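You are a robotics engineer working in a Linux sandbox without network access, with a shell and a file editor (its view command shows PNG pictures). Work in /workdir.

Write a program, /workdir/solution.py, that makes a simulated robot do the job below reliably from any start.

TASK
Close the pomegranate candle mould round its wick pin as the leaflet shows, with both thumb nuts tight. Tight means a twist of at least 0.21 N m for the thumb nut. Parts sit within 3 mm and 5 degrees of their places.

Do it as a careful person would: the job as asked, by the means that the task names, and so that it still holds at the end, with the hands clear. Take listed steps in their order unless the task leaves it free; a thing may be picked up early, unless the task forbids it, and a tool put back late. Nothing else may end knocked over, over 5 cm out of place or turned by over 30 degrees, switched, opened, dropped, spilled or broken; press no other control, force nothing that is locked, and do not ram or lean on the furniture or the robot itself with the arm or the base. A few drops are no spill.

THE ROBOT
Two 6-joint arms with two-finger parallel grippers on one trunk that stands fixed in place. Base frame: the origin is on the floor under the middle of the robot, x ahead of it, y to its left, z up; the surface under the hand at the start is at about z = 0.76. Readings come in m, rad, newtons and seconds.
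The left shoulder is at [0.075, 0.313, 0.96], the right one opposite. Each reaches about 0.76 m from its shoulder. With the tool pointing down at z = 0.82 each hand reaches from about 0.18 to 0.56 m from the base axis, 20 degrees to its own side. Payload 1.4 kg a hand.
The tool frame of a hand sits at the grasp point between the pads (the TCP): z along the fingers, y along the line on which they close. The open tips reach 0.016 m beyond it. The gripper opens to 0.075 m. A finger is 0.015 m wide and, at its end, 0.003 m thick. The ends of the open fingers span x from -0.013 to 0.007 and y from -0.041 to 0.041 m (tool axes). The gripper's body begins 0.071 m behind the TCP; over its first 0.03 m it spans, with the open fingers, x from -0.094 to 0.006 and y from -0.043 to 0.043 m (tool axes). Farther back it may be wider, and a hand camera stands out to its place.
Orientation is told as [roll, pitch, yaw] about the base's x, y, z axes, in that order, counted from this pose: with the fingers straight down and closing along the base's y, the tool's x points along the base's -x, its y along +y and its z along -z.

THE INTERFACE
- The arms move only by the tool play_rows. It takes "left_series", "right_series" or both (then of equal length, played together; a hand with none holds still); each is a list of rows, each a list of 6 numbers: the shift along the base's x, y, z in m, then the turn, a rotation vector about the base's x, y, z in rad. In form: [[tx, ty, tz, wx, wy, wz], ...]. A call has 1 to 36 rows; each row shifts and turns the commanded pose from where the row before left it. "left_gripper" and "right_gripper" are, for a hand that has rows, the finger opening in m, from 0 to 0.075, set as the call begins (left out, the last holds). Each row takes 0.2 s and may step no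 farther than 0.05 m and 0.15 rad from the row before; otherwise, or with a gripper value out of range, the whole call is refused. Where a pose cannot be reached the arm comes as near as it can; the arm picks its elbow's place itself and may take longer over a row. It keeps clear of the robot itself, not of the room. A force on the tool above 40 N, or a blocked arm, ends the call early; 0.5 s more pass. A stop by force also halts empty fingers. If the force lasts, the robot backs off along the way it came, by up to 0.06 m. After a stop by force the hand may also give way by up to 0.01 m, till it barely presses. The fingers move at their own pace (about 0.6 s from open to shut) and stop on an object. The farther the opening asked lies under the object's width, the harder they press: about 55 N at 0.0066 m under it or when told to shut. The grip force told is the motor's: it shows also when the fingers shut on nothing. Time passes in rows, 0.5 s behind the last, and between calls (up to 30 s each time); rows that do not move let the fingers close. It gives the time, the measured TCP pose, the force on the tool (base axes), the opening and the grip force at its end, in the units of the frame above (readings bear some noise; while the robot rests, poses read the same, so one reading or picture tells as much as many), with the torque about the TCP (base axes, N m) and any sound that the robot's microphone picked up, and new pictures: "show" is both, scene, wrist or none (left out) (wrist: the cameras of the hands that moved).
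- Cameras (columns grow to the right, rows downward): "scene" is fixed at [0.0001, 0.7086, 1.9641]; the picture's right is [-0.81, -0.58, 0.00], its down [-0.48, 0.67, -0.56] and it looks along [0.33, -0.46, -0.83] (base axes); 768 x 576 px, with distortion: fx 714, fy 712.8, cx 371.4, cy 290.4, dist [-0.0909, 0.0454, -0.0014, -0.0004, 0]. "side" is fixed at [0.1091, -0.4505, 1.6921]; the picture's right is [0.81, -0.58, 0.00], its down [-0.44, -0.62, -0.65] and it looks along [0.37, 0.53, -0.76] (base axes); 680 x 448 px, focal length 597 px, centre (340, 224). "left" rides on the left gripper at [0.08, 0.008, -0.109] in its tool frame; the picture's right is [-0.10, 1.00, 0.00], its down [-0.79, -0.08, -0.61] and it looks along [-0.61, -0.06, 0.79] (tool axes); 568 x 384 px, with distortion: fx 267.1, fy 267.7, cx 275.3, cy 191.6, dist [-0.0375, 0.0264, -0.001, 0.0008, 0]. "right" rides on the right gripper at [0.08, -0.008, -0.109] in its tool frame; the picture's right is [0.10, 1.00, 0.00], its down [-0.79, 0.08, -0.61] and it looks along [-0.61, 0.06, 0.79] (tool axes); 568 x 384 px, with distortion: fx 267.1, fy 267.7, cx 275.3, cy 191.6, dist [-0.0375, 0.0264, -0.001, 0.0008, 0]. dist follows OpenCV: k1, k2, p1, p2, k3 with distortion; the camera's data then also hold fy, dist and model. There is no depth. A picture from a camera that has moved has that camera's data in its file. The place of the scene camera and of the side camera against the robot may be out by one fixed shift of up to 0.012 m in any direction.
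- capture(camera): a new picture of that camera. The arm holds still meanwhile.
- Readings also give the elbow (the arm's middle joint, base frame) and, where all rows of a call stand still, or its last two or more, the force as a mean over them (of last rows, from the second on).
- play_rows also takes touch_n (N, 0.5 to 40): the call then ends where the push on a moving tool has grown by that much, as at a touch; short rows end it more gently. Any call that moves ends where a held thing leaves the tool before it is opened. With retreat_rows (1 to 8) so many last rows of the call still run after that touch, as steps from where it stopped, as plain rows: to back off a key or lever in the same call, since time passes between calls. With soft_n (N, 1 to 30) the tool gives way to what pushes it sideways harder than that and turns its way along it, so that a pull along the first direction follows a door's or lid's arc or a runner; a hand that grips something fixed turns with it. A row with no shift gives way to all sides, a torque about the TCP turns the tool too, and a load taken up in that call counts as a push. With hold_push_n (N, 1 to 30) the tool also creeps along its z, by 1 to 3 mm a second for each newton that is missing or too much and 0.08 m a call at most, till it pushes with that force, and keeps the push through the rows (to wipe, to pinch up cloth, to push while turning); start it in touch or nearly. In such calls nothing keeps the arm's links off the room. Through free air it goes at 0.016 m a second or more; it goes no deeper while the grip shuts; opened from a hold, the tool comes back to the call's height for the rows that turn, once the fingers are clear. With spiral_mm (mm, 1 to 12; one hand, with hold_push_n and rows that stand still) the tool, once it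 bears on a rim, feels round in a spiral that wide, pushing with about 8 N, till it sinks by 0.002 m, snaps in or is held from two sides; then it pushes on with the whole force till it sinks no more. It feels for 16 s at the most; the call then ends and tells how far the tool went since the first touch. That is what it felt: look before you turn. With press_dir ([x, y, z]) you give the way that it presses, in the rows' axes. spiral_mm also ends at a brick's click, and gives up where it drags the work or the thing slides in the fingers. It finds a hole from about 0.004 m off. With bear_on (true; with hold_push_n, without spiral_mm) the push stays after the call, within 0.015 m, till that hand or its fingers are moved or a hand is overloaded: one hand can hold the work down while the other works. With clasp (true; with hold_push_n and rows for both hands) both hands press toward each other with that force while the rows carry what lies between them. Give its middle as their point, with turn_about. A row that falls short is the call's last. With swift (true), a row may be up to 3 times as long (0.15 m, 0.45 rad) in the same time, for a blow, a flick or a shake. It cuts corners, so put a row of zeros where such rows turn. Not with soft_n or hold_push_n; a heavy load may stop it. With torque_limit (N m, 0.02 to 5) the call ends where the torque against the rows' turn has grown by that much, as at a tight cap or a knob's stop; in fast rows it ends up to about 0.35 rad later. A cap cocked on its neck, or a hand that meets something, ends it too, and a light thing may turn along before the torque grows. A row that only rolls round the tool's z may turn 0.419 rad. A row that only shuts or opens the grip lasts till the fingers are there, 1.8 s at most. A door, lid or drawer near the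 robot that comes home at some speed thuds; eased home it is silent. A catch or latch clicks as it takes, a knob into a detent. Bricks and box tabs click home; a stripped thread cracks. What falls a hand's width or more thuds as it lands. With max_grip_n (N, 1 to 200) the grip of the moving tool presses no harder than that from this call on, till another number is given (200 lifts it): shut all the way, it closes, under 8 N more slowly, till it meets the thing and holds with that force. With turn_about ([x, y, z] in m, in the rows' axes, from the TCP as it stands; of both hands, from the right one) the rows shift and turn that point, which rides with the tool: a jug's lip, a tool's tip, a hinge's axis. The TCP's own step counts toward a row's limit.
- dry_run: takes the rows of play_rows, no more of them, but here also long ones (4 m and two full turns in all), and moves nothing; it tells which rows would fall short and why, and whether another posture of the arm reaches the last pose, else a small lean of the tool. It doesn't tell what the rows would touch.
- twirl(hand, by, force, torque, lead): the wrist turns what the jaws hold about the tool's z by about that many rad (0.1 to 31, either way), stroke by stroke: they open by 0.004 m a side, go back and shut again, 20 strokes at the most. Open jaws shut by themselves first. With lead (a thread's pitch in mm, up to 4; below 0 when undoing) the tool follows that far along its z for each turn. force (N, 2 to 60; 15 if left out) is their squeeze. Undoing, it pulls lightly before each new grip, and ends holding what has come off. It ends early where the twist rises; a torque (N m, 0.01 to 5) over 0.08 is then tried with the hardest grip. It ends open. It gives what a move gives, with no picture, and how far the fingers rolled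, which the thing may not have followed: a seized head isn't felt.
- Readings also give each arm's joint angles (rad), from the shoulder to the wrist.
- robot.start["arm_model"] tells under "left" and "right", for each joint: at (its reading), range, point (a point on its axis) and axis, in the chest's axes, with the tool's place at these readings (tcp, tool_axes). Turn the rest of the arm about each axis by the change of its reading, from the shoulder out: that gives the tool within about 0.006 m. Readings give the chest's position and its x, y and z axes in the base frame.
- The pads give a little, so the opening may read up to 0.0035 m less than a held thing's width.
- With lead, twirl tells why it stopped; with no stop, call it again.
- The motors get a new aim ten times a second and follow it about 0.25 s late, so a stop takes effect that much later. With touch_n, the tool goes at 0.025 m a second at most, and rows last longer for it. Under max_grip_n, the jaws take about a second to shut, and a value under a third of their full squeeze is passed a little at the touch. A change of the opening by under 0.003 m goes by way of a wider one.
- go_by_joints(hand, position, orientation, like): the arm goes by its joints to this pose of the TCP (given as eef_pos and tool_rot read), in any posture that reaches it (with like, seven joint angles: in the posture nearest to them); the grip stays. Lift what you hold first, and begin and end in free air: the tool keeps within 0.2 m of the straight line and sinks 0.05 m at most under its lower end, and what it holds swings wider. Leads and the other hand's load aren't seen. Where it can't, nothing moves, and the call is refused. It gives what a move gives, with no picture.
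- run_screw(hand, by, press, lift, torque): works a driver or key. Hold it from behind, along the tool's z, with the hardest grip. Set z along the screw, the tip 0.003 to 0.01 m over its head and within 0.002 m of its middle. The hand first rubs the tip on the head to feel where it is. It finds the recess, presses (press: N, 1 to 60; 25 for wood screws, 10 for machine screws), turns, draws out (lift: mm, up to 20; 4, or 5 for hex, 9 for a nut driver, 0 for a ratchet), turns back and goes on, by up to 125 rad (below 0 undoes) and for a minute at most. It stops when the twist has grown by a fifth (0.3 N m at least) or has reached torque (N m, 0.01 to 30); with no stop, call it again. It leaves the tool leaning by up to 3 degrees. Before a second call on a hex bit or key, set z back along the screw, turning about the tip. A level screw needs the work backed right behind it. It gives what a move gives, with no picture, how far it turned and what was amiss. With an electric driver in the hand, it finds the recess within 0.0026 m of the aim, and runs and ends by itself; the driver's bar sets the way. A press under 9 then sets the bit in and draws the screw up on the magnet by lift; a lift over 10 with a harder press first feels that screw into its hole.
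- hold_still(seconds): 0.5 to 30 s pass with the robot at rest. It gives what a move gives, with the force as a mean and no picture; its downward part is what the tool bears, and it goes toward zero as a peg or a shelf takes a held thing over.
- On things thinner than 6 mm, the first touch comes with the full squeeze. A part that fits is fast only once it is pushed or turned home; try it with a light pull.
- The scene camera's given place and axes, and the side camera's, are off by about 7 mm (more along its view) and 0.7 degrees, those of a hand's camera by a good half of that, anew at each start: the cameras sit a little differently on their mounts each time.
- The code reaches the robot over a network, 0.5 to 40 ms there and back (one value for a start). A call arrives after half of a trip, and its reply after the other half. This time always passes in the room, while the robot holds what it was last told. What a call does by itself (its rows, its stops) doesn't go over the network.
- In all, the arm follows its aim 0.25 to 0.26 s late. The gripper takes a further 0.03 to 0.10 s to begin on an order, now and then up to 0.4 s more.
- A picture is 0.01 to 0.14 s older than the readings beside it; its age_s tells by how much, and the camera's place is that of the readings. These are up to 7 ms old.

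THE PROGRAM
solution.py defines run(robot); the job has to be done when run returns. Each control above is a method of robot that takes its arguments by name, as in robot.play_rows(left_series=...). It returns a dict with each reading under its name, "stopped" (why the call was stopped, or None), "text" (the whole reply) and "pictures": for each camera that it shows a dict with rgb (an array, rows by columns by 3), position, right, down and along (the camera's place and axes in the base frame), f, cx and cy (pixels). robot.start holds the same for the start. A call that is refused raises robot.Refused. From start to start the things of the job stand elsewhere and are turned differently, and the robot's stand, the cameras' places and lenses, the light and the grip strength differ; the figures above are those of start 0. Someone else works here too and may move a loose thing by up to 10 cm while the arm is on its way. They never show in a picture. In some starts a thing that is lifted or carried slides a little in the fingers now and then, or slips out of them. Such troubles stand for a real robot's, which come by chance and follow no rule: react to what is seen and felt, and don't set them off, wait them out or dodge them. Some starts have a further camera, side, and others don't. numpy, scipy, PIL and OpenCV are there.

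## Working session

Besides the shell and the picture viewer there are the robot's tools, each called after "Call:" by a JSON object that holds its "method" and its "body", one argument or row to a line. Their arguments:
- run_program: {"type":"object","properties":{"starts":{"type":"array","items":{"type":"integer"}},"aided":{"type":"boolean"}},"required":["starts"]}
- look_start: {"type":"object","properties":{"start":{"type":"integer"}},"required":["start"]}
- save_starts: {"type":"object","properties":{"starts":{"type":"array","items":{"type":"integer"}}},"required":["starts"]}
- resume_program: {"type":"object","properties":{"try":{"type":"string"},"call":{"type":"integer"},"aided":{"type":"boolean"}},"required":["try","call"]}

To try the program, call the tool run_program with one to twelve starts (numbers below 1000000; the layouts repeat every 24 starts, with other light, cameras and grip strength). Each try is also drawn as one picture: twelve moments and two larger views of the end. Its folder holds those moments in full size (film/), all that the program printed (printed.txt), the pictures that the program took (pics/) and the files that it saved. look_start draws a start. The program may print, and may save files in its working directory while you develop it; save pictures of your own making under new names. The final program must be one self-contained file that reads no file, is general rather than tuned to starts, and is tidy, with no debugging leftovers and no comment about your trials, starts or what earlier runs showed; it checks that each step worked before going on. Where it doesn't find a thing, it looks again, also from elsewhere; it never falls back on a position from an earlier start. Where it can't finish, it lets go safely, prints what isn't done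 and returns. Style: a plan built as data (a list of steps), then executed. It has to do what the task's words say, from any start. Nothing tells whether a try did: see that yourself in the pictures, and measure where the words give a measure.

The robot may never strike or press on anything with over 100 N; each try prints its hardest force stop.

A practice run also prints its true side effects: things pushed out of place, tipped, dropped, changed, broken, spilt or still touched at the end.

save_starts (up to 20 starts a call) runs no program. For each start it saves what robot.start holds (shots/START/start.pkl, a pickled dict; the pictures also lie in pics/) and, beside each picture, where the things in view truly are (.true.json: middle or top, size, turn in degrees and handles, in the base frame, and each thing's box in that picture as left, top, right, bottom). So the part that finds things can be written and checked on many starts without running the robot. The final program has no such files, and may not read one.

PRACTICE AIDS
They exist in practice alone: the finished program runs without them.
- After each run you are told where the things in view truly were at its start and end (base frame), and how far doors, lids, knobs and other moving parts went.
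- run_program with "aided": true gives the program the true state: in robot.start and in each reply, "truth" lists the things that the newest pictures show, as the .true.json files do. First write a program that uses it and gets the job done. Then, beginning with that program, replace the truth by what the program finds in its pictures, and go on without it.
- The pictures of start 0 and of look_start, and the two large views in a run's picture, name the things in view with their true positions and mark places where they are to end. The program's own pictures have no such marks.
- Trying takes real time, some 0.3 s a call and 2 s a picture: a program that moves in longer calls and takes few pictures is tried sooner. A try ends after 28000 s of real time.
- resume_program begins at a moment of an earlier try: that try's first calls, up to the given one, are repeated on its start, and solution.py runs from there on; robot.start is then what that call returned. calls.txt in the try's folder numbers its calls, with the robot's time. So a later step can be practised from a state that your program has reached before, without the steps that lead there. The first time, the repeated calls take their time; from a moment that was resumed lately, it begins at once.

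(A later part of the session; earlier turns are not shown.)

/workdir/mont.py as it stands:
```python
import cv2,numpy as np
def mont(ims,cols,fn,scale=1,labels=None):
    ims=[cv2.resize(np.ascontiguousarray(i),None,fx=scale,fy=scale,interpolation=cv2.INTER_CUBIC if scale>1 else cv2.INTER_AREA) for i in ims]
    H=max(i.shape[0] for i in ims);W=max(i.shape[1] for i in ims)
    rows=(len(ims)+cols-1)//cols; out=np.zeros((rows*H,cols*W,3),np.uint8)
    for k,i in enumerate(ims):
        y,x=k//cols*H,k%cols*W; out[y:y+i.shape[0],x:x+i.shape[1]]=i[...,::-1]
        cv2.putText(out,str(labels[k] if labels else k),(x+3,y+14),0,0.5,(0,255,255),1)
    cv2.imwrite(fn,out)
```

```bash
cd /workdir; awk '/STEP stand the/{f=1} f{print}' runs/022_start7/log.txt | head -100 | cut -c1-150
```

```text
[124] == STEP stand the wick pin in the lower half 369s
[124]  lies_at wick pin False
[124]  grasp wick pin left lean15 [ 0.  0. 55.] (0, 0.02) 1.7s
[127]  look l [564.3 210.6 892.8]
[127]     pin holde m0.82 s1.00 [-0.4 -1.  -0.7 -0.7 -0.  -0.3] sur0.5 err[-5.1 -2.2 -0.5] tilt 1.2/1
[127]     wick pin m0.68 s1.00 [ 2.1  0.1  2.2  0.   1.3 -0.2] sur1.4 err[-2.2 -2.2 -0.3] tilt 3.0/1
[128]   line z861.2 T lag[ 0.5 -0.8 -2.   0.2 -0.6  0.1] F[-3.   0.2  0.8] Tz0.00 w19.7
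[130]  look l [567.  213.1 861.2]
[130]     pin holde m0.80 s1.00 [ 1.3  0.6 -0.3 -0.8 -0.3 -0.1] sur2.6 err[-4.3 -1.4 -0.6] tilt 1.0/1
[130]     wick pin m0.75 s1.00 [-0.7  0.9  0.3 -0.1 -1.   0.2] sur2.5 err[-1.9 -1.4 -0.8] tilt 2.3/1
[131]   line z841.8 T lag[-2.2 -0.3 -3.9  0.1  1.1  0.2] F[ 5.2 -1.1 -0.1] Tz0.00 w19.7
[133]  look l [564.5 214.3 841.8]
[133]     pin holde m0.84 s1.00 [ 0.8 -0.7  0.9 -0.2 -0.2 -0.1] sur3.0 err[-4.3 -1.4 -0.3] tilt 1.1/1
[133]     wick pin m0.77 s1.00 [ 0.5 -0.2  3.8 -0.  -0.6  0.1] sur1.4 err[ 2.8 -2.  -0.2] tilt 2.0/1
[134]   line z836.6 T lag[-0.1  0.9  1.3 -0.1 -0.3 -0. ] F[ 4.6 -0.9  1. ] Tz0.02 w19.7
[136]   line z831.5 T lag[ 1.1 -1.   3.2 -0.1 -0.2 -0.1] F[1.5 0.5 1.4] Tz-0.02 w19.7
[137] ## To stand the wick pin in the lower half: the fingers missed the wick pin.
[142]  look l [566.1 211.  892.4]
[142]     pin holde m0.79 s1.00 [-4.5  0.4 -0.2  0.8  0.1  0.3] sur4.0 err[-2.2 -3.   1. ] tilt 1.2/2
[142]     wick pin m0.63 s1.00 [ 1.6  1.1  1.9  0.4 -1.5 -0.1] sur0.6 err[-1.7 -2.3  1. ] tilt 0.5/2
[145]  look l [568.8 213.9 893.3]
[145]     pin holde m0.79 s1.00 [-1.8  1.3 -1.  -0.   0.5  0.3] sur2.8 err[-2.5 -2.3  0.7] tilt 1.2/2
[145]     wick pin m0.76 s1.00 [-0.1  0.1 -0.6 -0.9  1.  -0. ] sur2.1 err[-0.8 -1.6  0. ] tilt 1.1/2
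[145]  confirm wick pin True (array([-0.1,  0.1,  3.7]), 'tilt2.1')
[145]  lies_at wick pin False
[145]  grasp wick pin left lean15 [ 0.  0. 55.] (0, 0.02) 1.6s
[148]  look l [568.9 212.8 887.9]
[148]     pin holde m0.82 s1.00 [ 0.3  0.6  0.2 -1.6  0.2 -0.4] sur0.7 err[-1.7 -1.6  0.5] tilt 1.0/2
[148]     wick pin m0.65 s1.00 [-1.  -1.  -1.5 -0.9  0.7 -0. ] sur0.7 err[-0.4 -0.3 -0. ] tilt 1.7/2
[149]   line z862.1 T lag[-1.1 -0.1 -0.4  0.3  0.1 -0.2] F[ 3.3 -1.7 -0.8] Tz0.02 w20.2
[151]  look l [566.8 215.9 862.1]
[151]     pin holde m0.84 s0.87 [-0.1  1.8  1.5 -0.8 -0.   0.1] sur3.6 err[-1.7 -0.4  1. ] tilt 0.7/2
[151]     wick pin m0.72 s1.00 [-0.7 -0.5  0.9 -0.8  0.1  0. ] sur1.6 err[-0.7  0.6  0.7] tilt 1.4/2
[152]   line z848.9 T lag[ 1.5 -0.2  2.7 -0.1 -0.2 -0.1] F[1.1 0.2 0.4] Tz0.00 w20.2
[154]  look l [569.  216.6 848.8]
[154]     pin holde m0.81 s0.72 [-0.2  1.   0.2  0.2  0.1  0.3] sur2.1 err[-1.9 -0.1  1. ] tilt 0.8/2
[154]     wick pin m0.69 s1.00 [-0.2  0.4  0.8 -0.   0.   0. ] sur1.2 err[-0.7  1.   0.8] tilt 1.2/2
[155]   line z834.0 T lag[-0.5  0.4 -1.2 -0.2 -0.1 -0.1] F[ 3.2 -1.5  1.2] Tz0.00 w20.2
[157]   line z828.2 T lag[ 0.3 -1.  -0.1  0.   0.2 -0.2] F[-2.   0.9  0.5] Tz-0.03 w20.2
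[159]   line z851.8  lag[ 0.1 -0.4 -1.4  0.2 -0.1 -0.3] F[-2.   1.  -0.2] Tz0.00 w1.9
[162]  look l [568.  216.6 930.7]
[162]     held m0.00 [0. 0. 0. 0. 0. 0.] w1.9 err[-0.9  1.2 -0.1] tilt 0.9/2
[165]  look l [409.7  30.5 927.1]
[165]     held m0.00 [0. 0. 0. 0. 0. 0.] w1.9 err[-0.6  3.   2.3] tilt 0.6/1
[165]     clamp pla m0.75 s1.00 [-1.5  5.3  2.9  1.3 -0.4  0.2] sur4.8 err[-4.5 -0.4  1.5] tilt 0.0/0
[165]     lower mou m0.83 s0.99 [-0.8  0.   2.4 -0.6  0.2 -0. ] sur2.8 err[-4.3 -1.2  2.6] tilt 0.8/0
[168]   line z860.0 T lag[ 0.4  0.6 -0.6  0.  -0.3 -0. ] F[0.1 0.7 0.5] Tz-0.02 w1.9
[170]  look l [442.2 -19.5 859.9]
[170]     held m0.46 [0. 0. 0. 0. 0. 0.] w1.9 err[  1.5   1.1 -10. ] tilt 5.4/1
[170]     clamp pla m0.69 s0.88 [ 1.1 -0.6  0.4 -0.2 -0.3 -0.4] sur2.6 err[-3.8 -1.1  1.6] tilt 0.0/0
[170]     lower mou m0.78 s0.78 [ 0.8 -0.6  0.4 -1.  -0.8  0.3] sur2.0 err[-3.5 -1.8  2.7] tilt 0.8/0
[171]   line z859.4 T lag[ 0.4 -0.8 -2.1  0.2  0.2 -0.4] F[ 2.2 -1.2 -0.2] Tz0.00 w1.9
[173]   line z855.8 T lag[-0.2  0.   0.3  0.1 -0.3  0.1] F[-0.7  1.6 -0.7] Tz-0.03 w1.9
[174]   line z844.9  lag[ 0.8  0.7  1.5  0.  -0.1  0.4] F[0.  0.6 0.3] Tz-0.03 w1.9
[174]  touch [0. 0.] [0.5 1.1 2.5] entry 10
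[175]   line z843.1  lag[ 1.  -0.2  2.7  0.2 -0.3  0.3] F[-1.8  3.6  0.8] Tz-0.02 w1.9
[181]  look l [441.  -18.9 893.1]
[181]     clamp pla m0.71 s0.85 [-1.4  0.7 -0.1 -0.1 -0.1  0.5] sur3.0 err[-5.2  0.1  1.5] tilt 0.0/0
[181]     lower mou m0.79 s1.00 [-0.2  0.2 -0.8  0.1  0.3  0.1] sur1.4 err[-5.  -0.5  2.5] tilt 0.7/0
[181]     wick pin m0.76 s1.00 [-0.8 -2.5 -3.6  1.4  2.6  0. ] sur2.0 err[-6.2 -0.   2.9] tilt 5.8/5
[184]  look l [443.6 -17.7 894.5]
[184]     clamp pla m0.72 s0.73 [-0.9 -0.2 -1.5 -0.3  0.2  0.1] sur2.8 err[-5.9  0.6  1.5] tilt 0.0/0
[184]     lower mou m0.83 s0.89 [-0.2 -0.2  0.1  0.1  0.  -0.1] sur0.9 err[-5.8 -0.   2.6] tilt 0.7/0
[184]     wick pin m0.82 s1.00 [-0.2  0.3 -0.4 -0.7 -0.2  0. ] sur1.9 err[-6.2  0.5  2.6] tilt 5.1/5
[184]  confirm wick pin True (array([ 0.5,  0.6, 16.3]), 'tilt5.2')
[188]  look r [439.3 -22.2 909.6]
[188]     clamp pla m0.65 s0.75 [ 0.7 -0.2 -0.3 -0.3 -0.1 -0.2] sur0.8 err[-5.5  0.2  1.3] tilt 0.0/0
[188]     lower mou m0.84 s0.77 [-0.4 -0.2 -1.1 -0.6  0.9  0.2] sur2.4 err[-5.5 -0.8  2. ] tilt 0.6/0
[189]   line z887.0 T lag[ 2.5  1.1  1.4 -0.2 -0.2  0. ] F[-4.  -2.4 -1.1] Tz-0.04 w30.1
[191]  look r [445.9 -20.2 887.1]
[191]     clamp pla m0.56 s0.77 [ 1.2  0.3  0.7 -0.2 -0.3 -0.2] sur2.1 err[-5.6 -0.2  1.2] tilt 0.1/0
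[191]     lower mou m0.84 s0.85 [-0.2  0.1 -1.  -0.4  0.9  0.1] sur3.2 err[-5.5 -1.1  1.9] tilt 0.6/0
[192]   line z868.9 T lag[ 1.  -0.8 -1.8 -0.2  0.3  0.3] F[2.6 1.9 0.1] Tz-0.04 w30.1
[194]   line z862.7 T lag[-0.6  1.  -1.1  0.1  0.2  0.4] F[2.1 1.5 0.5] Tz-0.03 w30.1
[200]  look r [442.4 -16.5 892.8]
[200]     clamp pla m0.65 s0.78 [-2.  -1.2 -0.2  0.3 -0.   0.4] sur4.2 err[-6.4  0.8  1. ] tilt 0.1/0
[200]     lower mou m0.83 s0.88 [-0.4 -0.4 -0.2 -0.1  0.6  0.2] sur1.7 err[-6.3  0.1  1.8] tilt 0.5/0
[200]     wick pin m0.62 s1.00 [-5.7  0.9  7.6 -1.4  1.4  0. ] sur2.5 err[-3.9  7.3  2.1] tilt 7.6/3
[203]  look r [444.4 -18.  893.2]
[203]     clamp pla m0.62 s0.83 [ 0.9  0.8 -0.9 -0.6 -0.   0.1] sur2.4 err[-6.3  0.3  0.7] tilt 0.1/0
[203]     lower mou m0.77 s1.00 [-0.2 -0.  -0.2  0.   0.6  0. ] sur1.3 err[-6.2 -0.5  1.5] tilt 0.5/0
[203]     MISS wick pin m0.07 s1.00 sur0.1
[206]  look r [444.1 -16.6 893.3]
[206]     clamp pla m0.62 s0.81 [-1.9 -2.2 -0.6 -0.4  0.   0.4] sur4.8 err[-6.8  0.7  0.5] tilt 0.1/0
[206]     lower mou m0.81 s0.94 [ 0.3 -0.9  0.7 -0.3 -0.1 -0. ] sur1.9 err[-6.6  0.   1.4] tilt 0.4/0
[206]     MISS wick pin m0.28 s1.00 sur7.4
[209]  look r [440.7 -11.9 892.5]
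[209]     clamp pla m0.66 s0.73 [-1.9  1.7  0.7 -0.1  0.7  0.4] sur3.8 err[-6.6  1.1  0.7] tilt 0.1/0
[209]     lower mou m0.83 s0.94 [ 0.2  0.1  0.9 -0.3  0.2  0. ] sur1.9 err[-6.4  0.4  1.7] tilt 0.4/0
[209]     MISS wick pin m0.12 s1.00 sur5.0
[212]  look r [446.4 -22.4 891.3]
[212]     clamp pla m0.69 s0.89 [-0.4  1.  -0.3 -0.2 -0.2 -0.1] sur1.8 err[-6.   1.3  0.7] tilt 0.1/0
[212]     lower mou m0.80 s1.00 [-0.1  0.3 -0.8  0.3  0.1 -0.2] sur1.6 err[-5.8  0.6  1.5] tilt 0.4/0
[212]     MISS wick pin m0.16 s1.00 sur2.4
[212]  confirm wick pin False None
[212] ## To stand the wick pin in the lower half: the wick pin isn't in the mould.
[215]  look r [441.2 -15.7 890.1]
[215]     clamp pla m0.65 s0.78 [-1.7 -0.7  0.7  0.4  0.2  0.3] sur3.2 err[-6.2  1.6  0.8] tilt 0.1/0
[215]     lower mou m0.83 s0.88 [ 0.2 -0.2  0.4 -0.4  0.4  0. ] sur1.6 err[-6.1  0.8  1.7] tilt 0.4/0
[215]     wick pin m0.51 s1.00 [-6.6  0.7  8.6 -2.   2.6  0. ] sur2.7 err[-3.5  7.7  2. ] tilt 7.4/3
```

```bash
cd /workdir; awk '/STEP put the/{f=1} f{print}' runs/022_start4/log.txt | head -70 | cut -c1-150
```

```text
[66] == STEP put the lower half over the studs 175s
[66]  lies_at lower mould half False
[66]  grasp lower mould half left lean30 [-20.   0.  30.] (-0.28, 0.07500000000000001) 0.6s
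[71]  look l [644.3 205.3 853.2]
[71]     lower mou m0.83 s0.70 [ 0.7 -6.2  1.6  0.8  0.1  0. ] sur2.9 err[ 16.9 -18.6  -4.9] tilt 0.7/0
[72]   line z837.7 T lag[ 7.4 -1.2  8.8 -0.2 -2.1 -0.1] F[-1.6  1.3  6. ] Tz-0.01 w75.1
[77]  look l [650.7 203.2 830.5]
[77]     MISS lower mou m0.13 s0.76 sur1.4
[77] ## To put the lower half over the studs: the lower mould half isn't where it was.
[82]  look l [565.4 151.8 897.1]
[82]     rec pink [650.6 218.8] low0:0.82 upp0:0.54 1.1s
[85]  look l [615.6 223.7 892. ]
[85]     rec pink [642.3 227.2] low0:0.81 upp0:0.50 0.6s
[85]     lower mou m0.81 s0.98 [ 0.  -0.  -0.  -0.2 -0.2 -0. ] sur0.1 err[ 11.3 -17.8  -5.9] tilt 0.3/0
[85]  lies_at lower mould half False
[85]  grasp lower mould half left lean30 [-20.   0.  30.] (-0.28, 0.07500000000000001) 0.6s
[89]  look l [645.  204.5 853.6]
[89]     lower mou m0.83 s0.70 [-0.9 -7.1  1.   1.  -0.  -0.1] sur3.3 err[ 17.3 -18.5  -5.2] tilt 0.9/0
[89] ## To put the lower half over the studs: the left hand can't reach there.
[91]  lies_at lower mould half False
[91]  grasp lower mould half left lean20 [ 0.  0. 30.] (-0.35, 0.07500000000000001) 0.7s
[95]  look l [651.7 224.3 855.7]
[95]     lower mou m0.82 s0.85 [-0.8  0.8 -0.6  0.2  0.  -0.1] sur0.6 err[ 16.7 -19.4  -5.7] tilt 1.0/0
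[96]   line z828.0 T lag[-0.1  0.3 -0.3  0.2  0.2  0. ] F[-5.   0.1  0.2] Tz-0.01 w74.9
[98]  look l [649.9 223.9 828. ]
[98]     lower mou m0.80 s0.90 [-0.3  3.4 -1.1 -0.1  0.  -0.1] sur2.2 err[ 13.  -19.7  -6.3] tilt 1.0/0
[99]   line z821.3 T lag[ 0.6 -0.1 10.6  0.1  0.1  0.1] F[-2.9  0.4 17.5] Tz-0.15 w74.8
[101]  look l [646.8 223.2 821.3]
[101]     MISS lower mou m0.43 s0.90 sur15.9
[102]   line z811.2 T lag[-3.8  0.7 11.6 -0.2  0.3  0.2] F[-9.4  2.2 33.1] Tz-0.25 w74.7
[104]    STOP stopped in row 3 (left hand): the force on the tool passed its limit at 43 N (the readings are from after the stop); the commanded pose 
[105]   line z822.2 T lag[ 0.3 -0.   0.3  0.  -0.1 -0.1] F[-1.1  1.7 14.1] Tz-0.04 w74.7
[106] ## To put the lower half over the studs: the fingers missed the lower mould half.
[111]  look l [574.9 298.7 882.4]
[111]     rec pink [664.2 254. ] low0:0.80 upp0:0.27 0.7s
[114]  look l [624.8 257.6 881.2]
[114]     rec pink [660.9 227.8] low0:0.80 upp0:0.27 0.6s
[114]     lower mou m0.80 s1.00 [ 0.1 -0.  -0.1 10.  -1.5  0.1] sur3.3 err[ 12.5 -20.5  -6.3] tilt 9.9/10
[114]  lies_at lower mould half False
[114] ## To put the lower half over the studs: no grasp brings the lower mould half to its place.
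[119]  look l [559.5 240.4 882.3]
[119]     rec pink [662.  273.6] low0:0.00 upp0:0.00 0.7s
[119]     rec pink [657.6 210. ] low0:0.78 upp0:0.48 0.6s
[122]  look l [619.8 216.3 880.4]
[122]     rec pink [660.1 230.1] low0:0.79 upp0:0.25 0.6s
[122]     lower mou m0.79 s1.00 [ 0.   0.  -0.  10.  -1.6  0.1] sur3.4 err[ 11.6 -20.7  -6.1] tilt 10.0/10
[122]  lies_at lower mould half False
[122] ## To put the lower half over the studs: no grasp brings the lower mould half to its place.
[127]  look l [566.6 163.3 879.1]
[127]     rec pink [662.8 218.3] low0:0.78 upp0:0.29 0.6s
[130]  look l [622.9 225.8 880.8]
[130]     rec pink [661.7 231.1] low0:0.80 upp0:0.26 0.6s
[130]     lower mou m0.80 s1.00 [ 0.   0.  -0.   9.9 -1.5  0.1] sur3.3 err[ 13.1 -19.   -6. ] tilt 9.8/10
[130]  lies_at lower mould half False
[130] ## To put the lower half over the studs: no grasp brings the lower mould half to its place.
[130] == STEP take the hands away 317s
[133] ## Not done: put the lower half over the studs; stand the wick pin in the lower half; close the mould with the upper half; start the first thumb
[133] ## 16:21:13 calls 133 pics 36 real 326s (moves 249, pics 44)
```

```bash
cd /workdir; for s in 3 5 13 19; do echo "=== $s"; grep "STEP\|##\|STOP\|TEXT\|confirm\|twist\|stroke\|MISS\|grasp" runs/022_start$s/log.txt | cut -c1-130 | awk '{printf "%s\n",$0}' | grep -v "bearings" ; done | head -190
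```

```text
=== 3
[39] == STEP find the parts 129s
[65] == STEP put the lower half over the studs 204s
[65]  grasp lower mould half left lean10 [ 0.  0. 30.] (0, 0.07500000000000001) 0.7s
[105]  confirm lower mould half True (array([-0.1,  0.1, 14.3]), 'tilt0.7')
[105] == STEP stand the wick pin in the lower half 317s
[105]  grasp wick pin left lean0 [ 0.  0. 55.] (0, 0.02) 2.0s
[115]     MISS wick pin m0.49 s1.00 sur0.7
[145]  confirm wick pin True (array([-0.3,  0.4, 16.4]), 'tilt4.4')
[164]  confirm wick pin True (array([-0.2,  0.4, 16.3]), 'tilt2.6')
[164] == STEP close the mould with the upper half 450s
[164]  grasp upper mould half right lean25 [ 0.  0. 27.] (0, 0.07500000000000001) 0.5s
[201]     MISS lower mou m0.00 s0.00 
[204]     MISS lower mou m0.74 s0.79 sur0.8
[204]  confirm upper mould half True (array([-0.1,  0.6, 48.4]), 'tilt0.2')
[204] == STEP start the first thumb nut 554s
[204]  grasp thumb nut right lean15 [-0.8 -2.3 22.2] (0, 0.045) 1.3s
[243]     MISS clamp pla m0.80 s0.87 sur13.1
[243]     MISS upper mou m0.32 s0.65 sur6.9
[257]     MISS upper mou m0.51 s0.56 sur21.0
[271]     MISS upper mou m0.29 s0.64 sur7.8
[285]     MISS upper mou m0.29 s0.93 sur2.7
[299]     MISS clamp pla m0.60 s0.77 sur13.5
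[299]     MISS upper mou m0.56 s0.63 sur19.0
[312] == STEP start the second thumb nut 1192s
[312]  grasp thumb nut right lean25 [-2.6 -3.1 21.6] (0, 0.045) 1.3s
[350] == STEP tighten the first thumb nut 1319s
[350]  stroke right 15 lean10
[442]    STOP stopped in row 12 (right hand): the torque grew by the amount asked; the commanded pose is now the measured one
[464]  twist True
[472]  confirm thumb nut True (array([46.4, -0.4, 79. ]), 'tilt0.3')
[472] == STEP tighten the second thumb nut 2046s
[472]  stroke left 15 lean5
[562]    STOP stopped in row 18 (left hand): the torque grew by the amount asked; the commanded pose is now the measured one
[584]  twist True
[592]     MISS upper mou m0.33 s0.97 sur3.5
[592]     MISS thumb nut m0.14 s1.00 sur0.5
[595]     MISS clamp pla m0.30 s0.80 sur0.5
[595]  confirm thumb nut True (array([-46.4,  -0.4,  79.3]), 'tilt0.6')
[595] == STEP make sure that the first thumb nut is still tight 2753s
[595]  stroke right 15 lean10
[614]  twist True
[622]  confirm thumb nut True (array([46.3, -0.3, 78.9]), 'tilt0.3')
[622] == STEP leave the wick pin upright 2812s
[625]     MISS lower mou m0.00 s0.00 
[628]     MISS wick pin m0.41 s1.00 sur5.1
[631]  confirm wick pin True (array([-0.2,  0.4, 16.5]), 'tilt2.9')
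[631] == STEP take the hands away 2826s
[632] ## The mould is closed and both thumb nuts are tight.
[632] ## 17:02:04 calls 632 pics 83 real 2830s (moves 2689, pics 85)
=== 5
[39] == STEP find the parts 87s
[65] == STEP put the lower half over the studs 151s
[65]  grasp lower mould half left lean10 [ 0.  0. 30.] (0, 0.07500000000000001) 1.0s
[106]  confirm lower mould half True (array([ 0.4,  0.2, 14.8]), 'tilt0.3')
[106] == STEP stand the wick pin in the lower half 281s
[106]  grasp wick pin left lean5 [ 0.  0. 55.] (0, 0.02) 2.6s
[142]     MISS wick pin m0.35 s1.00 sur0.6
[148]  confirm wick pin True (array([-0.2, -0.2, 17.1]), 'tilt4.3')
[166]  confirm wick pin True (array([ 0. , -0. , 17.1]), 'tilt1.7')
[166] == STEP close the mould with the upper half 411s
[166]  grasp upper mould half right lean30 [ 0.  0. 27.] (0, 0.07500000000000001) 0.4s
[195]     MISS clamp pla m0.00 s0.00 
[195]     MISS lower mou m0.00 s0.00 
[209]     MISS lower mou m0.00 s0.00 
[209]  confirm upper mould half True (array([-0.1,  0.1, 48.5]), 'tilt0.8')
[209] == STEP start the first thumb nut 535s
[209]  grasp thumb nut right lean30 [-4.7 -0.8 21.2] (0, 0.045) 1.3s
[226]    STOP stopped in row 11 (right hand): the held thing left the tool; the commanded pose is now the measured one
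[227]    STOP stopped (right hand): the force on the tool passed its limit at 40 N (the readings are from after the stop); the com
[227] ## To start the first thumb nut: the thumb nut slipped out of the fingers.
[235]  grasp thumb nut right lean30 [-4.5 -1.6 21.2] (0, 0.045) 1.2s
[273] == STEP start the second thumb nut 709s
[273]  grasp thumb nut right lean25 [-2.  -3.5 21.6] (0, 0.045) 1.3s
[279]     MISS thumb nut m0.03 s1.00 sur0.3
[279] ## To start the second thumb nut: the thumb nut isn't where it was.
[287]  grasp thumb nut right lean25 [-3.1 -2.6 21.6] (0, 0.045) 1.1s
[312]     MISS lower mou m0.57 s0.62 sur0.9
[326]     MISS lower mou m0.57 s0.79 sur0.7
[326]     MISS upper mou m0.37 s0.95 sur19.2
[326] ## To start the second thumb nut: the right hand can't reach there.
[327] ##    put aside thumb nut
[340]  grasp thumb nut left lean20 [-1.1  3.1 21.9] (0, 0.045) 1.1s
[366]     MISS lower mou m0.00 s0.00 
[379] == STEP tighten the first thumb nut 1095s
[379]  stroke left 15 lean0
[469]    STOP stopped in row 14 (left hand): the torque grew by the amount asked; the commanded pose is now the measured one
[494]  twist True
[502]     MISS lower mou m0.55 s1.00 sur3.3
[502]  confirm thumb nut True (array([46.7, -0.1, 79.4]), 'tilt1.4')
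[502] == STEP tighten the second thumb nut 1807s
[502]  stroke left 15 lean10
[591]    STOP stopped in row 15 (left hand): the torque grew by the amount asked; the commanded pose is now the measured one
[613]  twist True
[614]    TEXT left hand out of reach, approached as far as the arm can: row 1 (row 1: the arm can't take that pose from this postu
[618]     MISS lower mou m0.00 s0.00 
[621]  confirm thumb nut True (array([-46.7,  -0.2,  78.3]), 'tilt0.9')
[621] == STEP make sure that the first thumb nut is still tight 2540s
[621]  stroke left 15 lean0
[637]  twist True
[645]     MISS lower mou m0.58 s1.00 sur3.8
[645]  confirm thumb nut True (array([46.5, -0.1, 79.4]), 'tilt1.3')
[645] == STEP leave the wick pin upright 2588s
[648]     MISS lower mou m0.00 s0.00 
[651]     MISS lower mou m0.45 s1.00 sur2.7
[651]     MISS wick pin m0.13 s1.00 sur1.2
[654]     MISS wick pin m0.25 s1.00 sur6.2
[657]  confirm wick pin True (array([ 0.4,  0.7, 16.6]), 'tilt4.4')
[672]     MISS lower mou m0.00 s0.00 
[675]     MISS lower mou m0.48 s1.00 sur3.0
[675]  confirm wick pin True (array([ 0.3,  0.5, 16.4]), 'tilt3.6')
[675] == STEP take the hands away 2635s
[676] ## The mould is closed and both thumb nuts are tight.
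[676] ## 17:01:19 calls 676 pics 101 real 2641s (moves 2477, pics 105)
=== 13
[39] == STEP find the parts 100s
[95] == STEP put the lower half over the studs 236s
[95]  grasp lower mould half left lean5 [ 0.  0. 30.] (0, 0.07500000000000001) 0.8s
[134]  confirm lower mould half True (array([ 0.2,  0.4, 14.8]), 'tilt0.8')
[134] == STEP stand the wick pin in the lower half 345s
[134]  grasp wick pin left lean15 [ 0.  0. 55.] (0, 0.02) 1.8s
[137] ## To stand the wick pin in the lower half: the left hand can't reach there.
[137]  grasp wick pin left lean30 [ 0.  0. 55.] (0, 0.02) 1.8s
[177]  confirm wick pin True (array([ 0.3,  0.5, 16.2]), 'tilt1.0')
[177] == STEP close the mould with the upper half 453s
[177]  grasp upper mould half right lean0 [ 0.  0. 20.] (0, 0.07500000000000001) 0.9s
[195] ##    put aside upper mould half
[208]  grasp upper mould half left lean10 [ 0.  0. 27.] (0, 0.07500000000000001) 0.4s
[235]     MISS clamp pla m0.00 s0.00 
[249]     MISS lower mou m0.00 s0.00 
[249]  confirm upper mould half True (array([ 0.5,  0.1, 48.3]), 'tilt0.6')
[249] == STEP start the first thumb nut 668s
[249]  grasp thumb nut right lean15 [-2.4 -0.4 22.2] (0, 0.045) 1.0s
[288] == STEP start the second thumb nut 794s
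[288]  grasp thumb nut right lean30 [-4.5 -1.6 21.2] (0, 0.045) 0.9s
[315]     MISS lower mou m0.00 s0.00 
[329] == STEP tighten the first thumb nut 922s
[329]  stroke left 15 lean10
[333]     MISS lower mou m0.33 s1.00 sur8.0
[336]     MISS lower mou m0.39 s1.00 sur7.9
[419]    STOP stopped in row 21 (left hand): the torque grew by the amount asked; the commanded pose is now the measured one
[445]  twist True
[453]     MISS lower mou m0.00 s0.00 
[453]  confirm thumb nut True (array([46.1, -0.6, 78.9]), 'tilt0.3')
[453] == STEP tighten the second thumb nut 1628s
[453]  stroke left 15 lean5
[459]     MISS lower mou m0.57 s0.64 sur7.5
[542]    STOP stopped in row 15 (left hand): the torque grew by the amount asked; the commanded pose is now the measured one
[562]  twist True
[570]  confirm thumb nut True (array([-46.5,  -0.4,  78.7]), 'tilt1.1')
[570] == STEP make sure that the first thumb nut is still tight 2374s
[570]  stroke left 15 lean10
[573]     MISS lower mou m0.43 s1.00 sur9.1
[586]  twist True
[594]     MISS lower mou m0.00 s0.00 
[594]  confirm thumb nut True (array([45.9, -0.6, 79.3]), 'tilt0.3')
[594] == STEP leave the wick pin upright 2424s
[600]     MISS lower mou m0.00 s0.00 
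[600]  confirm wick pin True (array([ 0.1,  0.3, 16.6]), 'tilt4.6')
[618]  confirm wick pin True (array([ 0.3,  0.3, 16.8]), 'tilt2.4')
[618] == STEP take the hands away 2471s
[619] ## The mould is closed and both thumb nuts are tight.
[619] ## 16:58:22 calls 619 pics 92 real 2476s (moves 2315, pics 102)
=== 19
[39] == STEP find the parts 114s
[65] == STEP put the lower half over the studs 179s
[65]  grasp lower mould half left lean15 [ 0.  0. 30.] (0, 0.07500000000000001) 0.9s
[107]  confirm lower mould half True (array([-0.,  0., 14.]), 'tilt0.7')
[107] == STEP stand the wick pin in the lower half 318s
[107]  grasp wick pin left lean20 [ 0.  0. 55.] (0, 0.02) 1.8s
[146]  confirm wick pin True (array([-0.1,  0. , 15.3]), 'tilt1.6')
[146] == STEP close the mould with the upper half 407s
[146]  grasp upper mould half right lean20 [ 0.  0. 27.] (0, 0.07500000000000001) 0.5s
[173]     MISS lower mou m0.00 s0.00 
[187]  confirm upper mould half True (array([-0. ,  0.2, 48.3]), 'tilt0.1')
[187] == STEP start the first thumb nut 519s
[187]  grasp thumb nut right lean10 [-1.1 -1.3 22.4] (0, 0.045) 1.5s
[212]     MISS lower mou m0.58 s1.00 sur1.8
[225] == STEP start the second thumb nut 645s
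[225]  grasp thumb nut right lean20 [-2.8 -1.6 21.9] (0, 0.045) 1.1s
[264] == STEP tighten the first thumb nut 775s
[264]  stroke right 15 lean15
[267]     MISS lower mou m0.52 s1.00 sur2.4
[354]    STOP stopped in row 13 (right hand): the torque grew by the amount asked; the commanded pose is now the measured one
[372]  twist True
[377]     MISS upper mou m0.73 s0.85 sur21.4
[380]  confirm thumb nut True (array([46.2, -0.9, 79.7]), 'tilt0.9')
[380] == STEP tighten the second thumb nut 1447s
[380]  stroke left 15 lean10
[471]    STOP stopped in row 15 (left hand): the torque grew by the amount asked; the commanded pose is now the measured one
```

```bash
cd /workdir; sed -n '/^\[22[3-9]\]/,/^\[246\]/p' runs/022_start5/log.txt | head -22 | cut -c1-250; echo; grep -n "^ *22[4-7]\b" runs/022_start5/calls.txt | cut -c1-300; echo; sed -n '/^\[238\]/,/^\[312\]/p' runs/022_start3/log.txt | grep -v "line\|felt" | cut -c1-130 | head -40; grep "^ *26[0-2]\b" runs/022_start11/calls.txt | cut -c1-400; grep TEXT runs/022*/log.txt | cut -c1-330 | head
```

```text
[223]   line z790.6 T lag[ 0.3 -0.8  2.3 -0.3  0.  -0.4] F[3.1 0.8 1. ] Tz-0.03 w44.9
[225]   line z813.4  lag[ 0.1  0.4  0.1 -0.1  0.  -0.1] F[-2.1 -0.9 -1.4] Tz0.02 w26.1
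[226]    STOP stopped in row 11 (right hand): the held thing left the tool; the commanded pose is now the measured one
[227]    STOP stopped (right hand): the force on the tool passed its limit at 40 N (the readings are from after the stop); the commanded pose is now the m
[227] ## To start the first thumb nut: the thumb nut slipped out of the fingers.
[232]  look r [ 523.3 -194.   884.6]
[232]     rec yellow [ 517.7 -314.1] pin0:0.29 thu0:0.19 thu62:0.51 thu90:0.38 thu180:0.19 0.3s
[232]     rec yellow [ 621.4 -165.2] pin0:0.00 thu0:0.74 thu62:0.51 thu90:0.57 thu180:0.25 0.3s
[235]  look r [ 600.1 -170.5  872.7]
[235]     rec yellow [ 626.9 -164.9] pin0:0.00 thu0:0.77 thu62:0.50 thu90:0.49 thu180:0.37 0.3s
[235]     thumb nut m0.77 s1.00 [-0.   0.  -0.  -0.7  1.3  0. ] sur0.4 err[-18.5  -0.7  -1.7] tilt 1.1/0
[235]  lies_at thumb nut False
[235]  grasp thumb nut right lean30 [-4.5 -1.6 21.2] (0, 0.045) 1.2s
[238]  look r [ 608.8 -170.5  825.3]
[238]     thumb nut m0.77 s1.00 [ 2.1 -1.7  1.3  0.5 -1.3 17.9] sur1.8 err[-17.2  -3.2  -0.4] tilt 0.3/0
[239]   line z825.1 T lag[ 0.1 -0.7  0.2  0.2  0.4 -0.2] F[ 2.7  0.1 -1.3] Tz-0.03 w44.9
[241]  look r [ 622.6 -171.   825.2]
[241]     thumb nut m0.77 s1.00 [-1.5 -0.2 -0.4  0.3  0.1 -6.4] sur2.9 err[-17.9  -5.5  -0.6] tilt 0.4/0
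[242]   line z811.0 T lag[ 2.6  1.7  3.3  0.3 -0.8  1.1] F[-5.3 -0.5  0.7] Tz0.02 w44.9
[244]  look r [ 624.5 -170.5  811.1]
[244]     thumb nut m0.76 s1.00 [-1.1  2.2 -1.5  0.3 -0.2 -1.1] sur1.8 err[-20.   -3.9  -1.2] tilt 0.4/0
[245]   line z792.9 T lag[-2.2 -0.4 -3.2 -0.4  0.3  0. ] F[ 4.8  0.3 -0.6] Tz0.03 w44.9

224:224 338.8 s play_rows
225:225 341.1 s play_rows
226:226 343.7 s play_rows
227:227 345.0 s hold_still

[239]  resists False
[243]  look r [446.7  19.9 878.9]
[243]     held m0.75 [-0.2 -0.1  0.9  0.1  1.4 -0. ] w26.0 err[-6.4 -3.9  3.5] tilt 2.3/3
[243]     MISS clamp pla m0.80 s0.87 sur13.1
[243]     lower mou m0.64 s1.00 [-12.6  -0.7 -15.5   0.3   1.4   0.4] sur4.5 err[ -6.6 -20.2  -4.9] tilt 0.8/3
[243]     MISS upper mou m0.32 s0.65 sur6.9
[247]  touch [2. 0.] [-1.7 -1.4  9.8] entry 7
[253]  resists False
[257]  look r [445.8  -3.7 887. ]
[257]     held m0.75 [ 1.  -0.1  2.4  0.2  3.8 -0. ] w25.6 err[-6.2 -4.5  5.8] tilt 3.1/5
[257]     clamp pla m0.64 s0.86 [ 2.  -2.4  1.2  0.5  0.7  0.6] sur5.8 err[-6.3  3.5 -7.7] tilt 0.0/6
[257]     lower mou m0.62 s1.00 [-0.8 -0.6 -0.1  0.8  0.4  0.7] sur3.8 err[-4.9  4.  -7.8] tilt 0.8/6
[257]     MISS upper mou m0.51 s0.56 sur21.0
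[261]  touch [-2.  0.] [-3.6 -8.7  9.7] entry 7
[267]  resists False
[271]  look r [444.   -4.2 889.5]
[271]     held m0.71 [ 1.9 -0.1  3.1  0.3  6.8 -0.1] w25.5 err[-6.8 -3.3  4.5] tilt 3.2/7
[271]     clamp pla m0.57 s0.85 [-0.2 -2.3 -0.7 -0.7  0.4  0.2] sur5.0 err[-5.6  5.2 -9.7] tilt 0.0/7
[271]     lower mou m0.61 s1.00 [ 0.2 -0.1 -0.1  0.7 -0.5 -0. ] sur1.8 err[-4.3  6.2 -9.9] tilt 0.7/7
[271]     MISS upper mou m0.29 s0.64 sur7.8
[275]  touch [0. 2.] [ -5.9 -10.2   8.3] entry 7
[281]  resists False
[285]  look r [444.2  -2.1 887.7]
[285]     held m0.72 [0. 0. 0. 0. 0. 0.] w25.5 err[-7.5 -1.7  3.9] tilt 3.8/6
[285]     clamp pla m0.57 s0.79 [ 0.  -1.   3.7  0.4  0.3 -0.2] sur5.7 err[-5.5  2.8 -8.6] tilt 0.0/6
[285]     lower mou m0.72 s0.98 [-11.   -0.7 -19.1  -0.2  -0.3   0.4] sur6.6 err[ -5.6 -15.9  -7.8] tilt 0.8/6
[285]     MISS upper mou m0.29 s0.93 sur2.7
[289]  touch [ 0. -2.] [1.3 0.8 9.2] entry 7
[295]  resists False
[299]  look r [444.  -26.9 888.5]
[299]     held m0.69 [ 1.1 -0.1  1.   0.2  2.8 -0.1] w25.5 err[-5.6 -3.5  4.8] tilt 3.0/5
[299]     MISS clamp pla m0.60 s0.77 sur13.5
[299]     lower mou m0.63 s1.00 [0.4 1.9 0.3 1.1 0.3 0.2] sur2.6 err[-2.1  5.1 -7.8] tilt 0.7/5
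[299]     MISS upper mou m0.56 s0.63 sur19.0
[303]  touch [3.5 0. ] [-6.1 -8.4  7.7] entry 7
[309]  resists True
[312] == STEP start the second thumb nut 1192s
260 404.7 s capture
261 409.0 s play_rows
262 410.1 s hold_still
runs/022_start5/log.txt:[614]    TEXT left hand out of reach, approached as far as the arm can: row 1 (row 1: the arm can't take that pose from this posture; short by 0.0 m and 0.052 rad)
```

```bash
cd /workdir; python3 - <<'EOF'
import cv2
from mont import mont
fs=[('7','165'),('7','170'),('7','203'),('5','230'),('3','243'),('4','071')]
import glob
ims=[];t=[]
for r,n in fs:
    c=sorted(glob.glob(f'runs/022_start{r}/o*.jpg')); f=min(c,key=lambda f:abs(int(f[-7:-4].lstrip('o'))-int(n)) if f[-8]=='o' else 999); ims.append(cv2.imread(f)[...,::-1]); t.append(r+' '+f[-7:-4])
mont(ims,2,'v/a.png',0.65,t)
EOF
```

```text
(no output)
```

View /workdir/v/a.png

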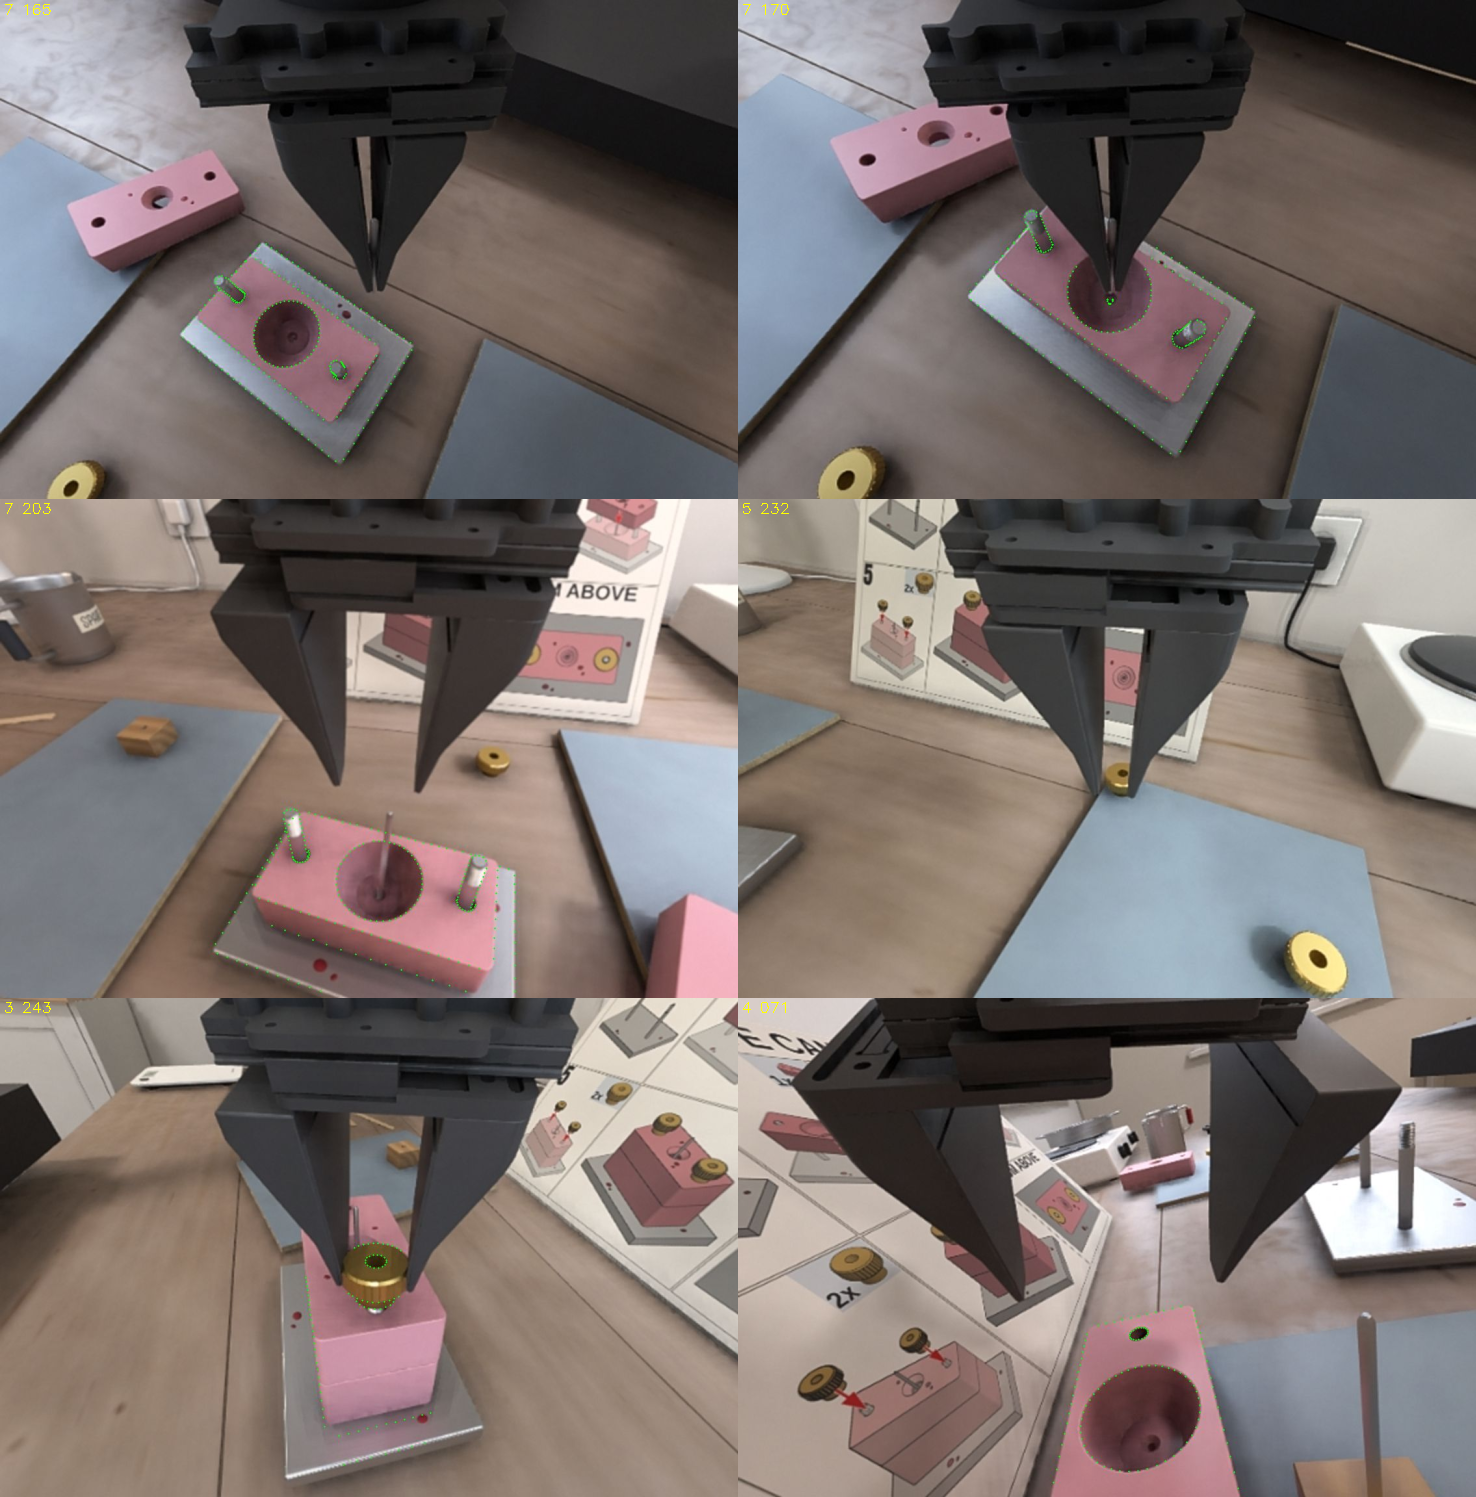

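```bash
cd /workdir; sed -n '/^\[231\]/,/^\[256\]/p' runs/022_start3/log.txt | grep "line\|felt\|resist\|touch" | cut -c1-130; echo; for s in 1 3 5 6 11 13 16 19; do echo "== $s"; awk '/touch .*entry 7/{t=$0; n=0; buf=""} / line | felt /{buf=buf"\n"$0} /resists/{print t; m=split(buf,L,"\n"); print L[2]; print L[3]; print L[5]; print $0}' runs/022_start$s/log.txt | cut -c1-110 | grep -B4 "resists True" | grep -v "^--\|resists" | head -8; done
```

```text
== 1
[266]  touch [0. 0.] [-1.3  0.1  6.5] entry 7
[267]   line z869.9  lag[-0.4 -1.   4.4 -0.2 -0.4  1.1] F[0.7 0.4 8.7] Tz0.00 w26.7
[268]   line z871.4  lag[-0.2 -0.7 -2.  -0.3 -0.2  0.8] F[ 1.4 -0.2 -2.4] Tz0.03 w26.7
[270]   line z872.1  lag[ 0.3 -0.7 -5.3 -0.2 -0.2  0.7] F[-2.3 -2.7 -9.2] Tz0.01 w26.7
[334]  touch [-2.  0.] [-2.1 -1.2  6.5] entry 7
[335]   line z866.0  lag[ 1.2  0.5  4.2 -0.   0.2  0.2] F[-5.9 -3.7  1.3] Tz0.06 w25.7
[336]   line z867.7  lag[ 1.5  0.5 -2.  -0.1  0.4 -0.1] F[-2.1 -1.7 -5.2] Tz0.04 w25.7
[338]   line z868.6  lag[ 1.2  1.1 -5.2 -0.1  0.5 -0.3] F[ -2.2  -3.6 -11. ] Tz0.04 w25.7
== 3
[303]  touch [3.5 0. ] [-6.1 -8.4  7.7] entry 7
[304]   line z874.7  lag[-1.2 -5.8  7.3 -5.1 -3.   0.8] F[-1.1 -7.9 -4.6] Tz0.00 w25.9
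[305]   line z877.9  lag[-5.5 -3.6  2.4 -5.5 -2.2  1. ] F[ -4.   -6.9 -11.6] Tz-0.03 w25.9
[307]   line z879.6  lag[-6.9 -2.6  0.2 -5.4 -1.8  1.2] F[ -3.8  -5.2 -13.8] Tz-0.08 w25.3
[341]  touch [0. 0.] [-0.7 -0.2  6.7] entry 7
[342]   line z867.6  lag[-1.8  0.2  4.6 -0.1  0.1  0.8] F[-1.2 -3.2  5.3] Tz0.03 w25.6
[343]   line z869.1  lag[-1.5  0.3 -1.8 -0.1  0.3  0.3] F[-4.6 -4.8 -4.8] Tz0.05 w25.6
[345]   line z870.1  lag[-1.6  0.2 -4.9 -0.3  0.4  0.2] F[-3.2 -5.2 -9.1] Tz0.02 w25.6
== 5
[264]  touch [0. 0.] [0.2 0.8 6.2] entry 7
[265]   line z866.8  lag[-1.  -0.6  3.1  0.  -0.   0.8] F[-3.  -4.5  8.2] Tz0.04 w26.4
[266]   line z868.8  lag[-0.9 -0.1 -3.  -0.1  0.1  0.4] F[-1.7 -2.5 -3.6] Tz0.05 w26.4
[268]   line z869.9  lag[-1.1 -0.1 -5.9 -0.1 -0.   0.4] F[ 2.4 -0.3 -8.9] Tz0.01 w26.4
[370]  touch [0. 0.] [-0.4  0.5  6.4] entry 7
[371]   line z866.3  lag[-0.2  0.2  3.7 -0.6  0.3  1.3] F[ 0.8 -1.   6.1] Tz0.09 w26.2
[372]   line z867.6  lag[-0.1  0.2 -3.  -0.6  0.3  1. ] F[-4.3  1.9 -5.8] Tz0.06 w26.2
[374]   line z868.7  lag[ 0.4  0.1 -5.9 -0.3  0.3  0.7] F[ -4.8   2.6 -12.3] Tz0.03 w26.2
== 6
[401]  touch [0. 0.] [ 0.3 -0.8  6.5] entry 7
[402]   line z865.1  lag[ 1.7 -1.8  7.1 -1.2 -0.4 -0.3] F[-5.3 -4.2  6.5] Tz0.02 w26.9
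[403]   line z866.6  lag[ 1.2 -1.1  0.6 -1.  -0.3 -0.6] F[-2.7 -3.2 -1.1] Tz-0.01 w26.9
[405]   line z867.3  lag[ 1.3 -0.5 -2.7 -0.8  0.2 -0.9] F[-2.5 -2.9 -5. ] Tz-0.02 w26.9
[475]  touch [2. 0.] [-1.6  1.   6.7] entry 7
[476]   line z863.1  lag[-0.9 -2.4  4.7 -0.7 -0.1  0.5] F[-3.8 -5.1  7.1] Tz0.04 w25.9
[477]   line z865.5  lag[-0.8 -1.7 -0.9 -0.7  0.1  0.2] F[5.1 2.5 2.2] Tz0.04 w25.9
[479]   line z866.0  lag[-0.7 -1.4 -4.4 -0.8  0.2  0.1] F[-1.3 -3.9 -7. ] Tz0.01 w25.9
== 11
[274]  touch [0. 0.] [ 0.5 -0.7  6.4] entry 7
[275]   line z866.6  lag[ 3.6  1.5  3.7 -0.1 -0.8  0.5] F[-4.2 -1.   6.2] Tz0.04 w26.3
[276]   line z868.2  lag[ 3.5  1.2 -2.6 -0.1 -0.7  0.1] F[-4.6 -0.2 -6. ] Tz0.05 w26.1
[278]   line z869.0  lag[ 3.3  1.3 -5.8 -0.1 -0.5  0.1] F[ -1.3   0.4 -10.7] Tz0.03 w26.1
== 13
[279]  touch [0. 0.] [-1.5 -1.2  6.2] entry 7
[280]   line z866.9  lag[ 0.4  1.6  3.7  0.1 -0.5  0.4] F[4.  4.3 8.4] Tz0.06 w26.7
[281]   line z868.3  lag[ 0.2  2.2 -2.9  0.1 -0.5  0.1] F[4.  2.9 1.5] Tz0.02 w26.7
[283]   line z869.2  lag[-0.2  2.9 -6.  -0.1 -0.3 -0.2] F[-5.  -5.8 -9.4] Tz0.04 w26.7
[320]  touch [0. 0.] [-1.   0.3  6.2] entry 7
[321]   line z868.5  lag[-1.6  0.2  4.2 -0.2  0.1  1. ] F[-3.7 -5.  -1. ] Tz0.03 w26.9
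[322]   line z870.6  lag[-0.6  0.6 -1.7 -0.3  0.3  0.6] F[ 3.5  4.9 -2.1] Tz0.02 w26.9
[324]   line z871.1  lag[-0.9  1.  -5.2 -0.3  0.3  0.4] F[ -2.2  -4.2 -11.4] Tz0.02 w26.9
== 16
[236]  touch [0. 0.] [ 0.4 -1.1  5.7] entry 7
[237]   line z864.8  lag[ 1.   0.2  3.2 -0.2 -0.6  0.8] F[3.3 3.6 8.4] Tz0.05 w26.1
[238]   line z866.6  lag[ 0.9  0.1 -3.  -0.3 -0.3  0.5] F[-4.  -3.4 -3.4] Tz0.03 w26.1
[240]   line z867.3  lag[ 0.6 -0.  -6.3 -0.4 -0.2  0.5] F[-5.6 -4.7 -7.2] Tz0.04 w26.1
[277]  touch [0. 0.] [1.2 0.8 5.2] entry 7
[278]   line z863.5  lag[ 1.3  0.3  3.9 -0.3 -0.7  1.4] F[-0.7 -1.1  4.1] Tz0.06 w26.3
[279]   line z865.1  lag[ 1.2  0.5 -2.5 -0.2 -0.5  1. ] F[-2.9 -3.4 -5.7] Tz0.08 w26.3
[281]   line z865.9  lag[ 1.   1.2 -5.7 -0.2 -0.3  0.7] F[-2.4 -4.7 -8.8] Tz0.04 w26.3
== 19
[216]  touch [0. 0.] [-0.5 -0.8  7. ] entry 7
[217]   line z866.3  lag[-0.4  0.3  4.8  0.  -0.7  0.7] F[-1.4 -1.   4.2] Tz-0.01 w26.7
[218]   line z867.6  lag[ 0.2  0.4 -1.9 -0.2 -0.4  0.7] F[ 1.5 -0.1 -3.2] Tz0.04 w26.7
[220]   line z868.8  lag[-0.1  0.5 -4.7 -0.2 -0.3  0.6] F[ -4.6  -3.4 -12.9] Tz0.03 w26.7
[255]  touch [0. 0.] [-0.5 -0.3  6.6] entry 7
[256]   line z864.2  lag[-0.5 -0.5  4.2 -0.3 -0.2  1.2] F[-2.2 -3.4  1.9] Tz0.03 w26.6
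[257]   line z865.9  lag[-0.3 -0.  -2.1 -0.3 -0.2  0.7] F[ 0.5 -1.2 -6.7] Tz0.05 w26.6
[259]   line z866.8  lag[-0.5  0.  -5.2 -0.3 -0.2  0.5] F[ -0.4  -2.2 -11.2] Tz0.04 w26.6
```

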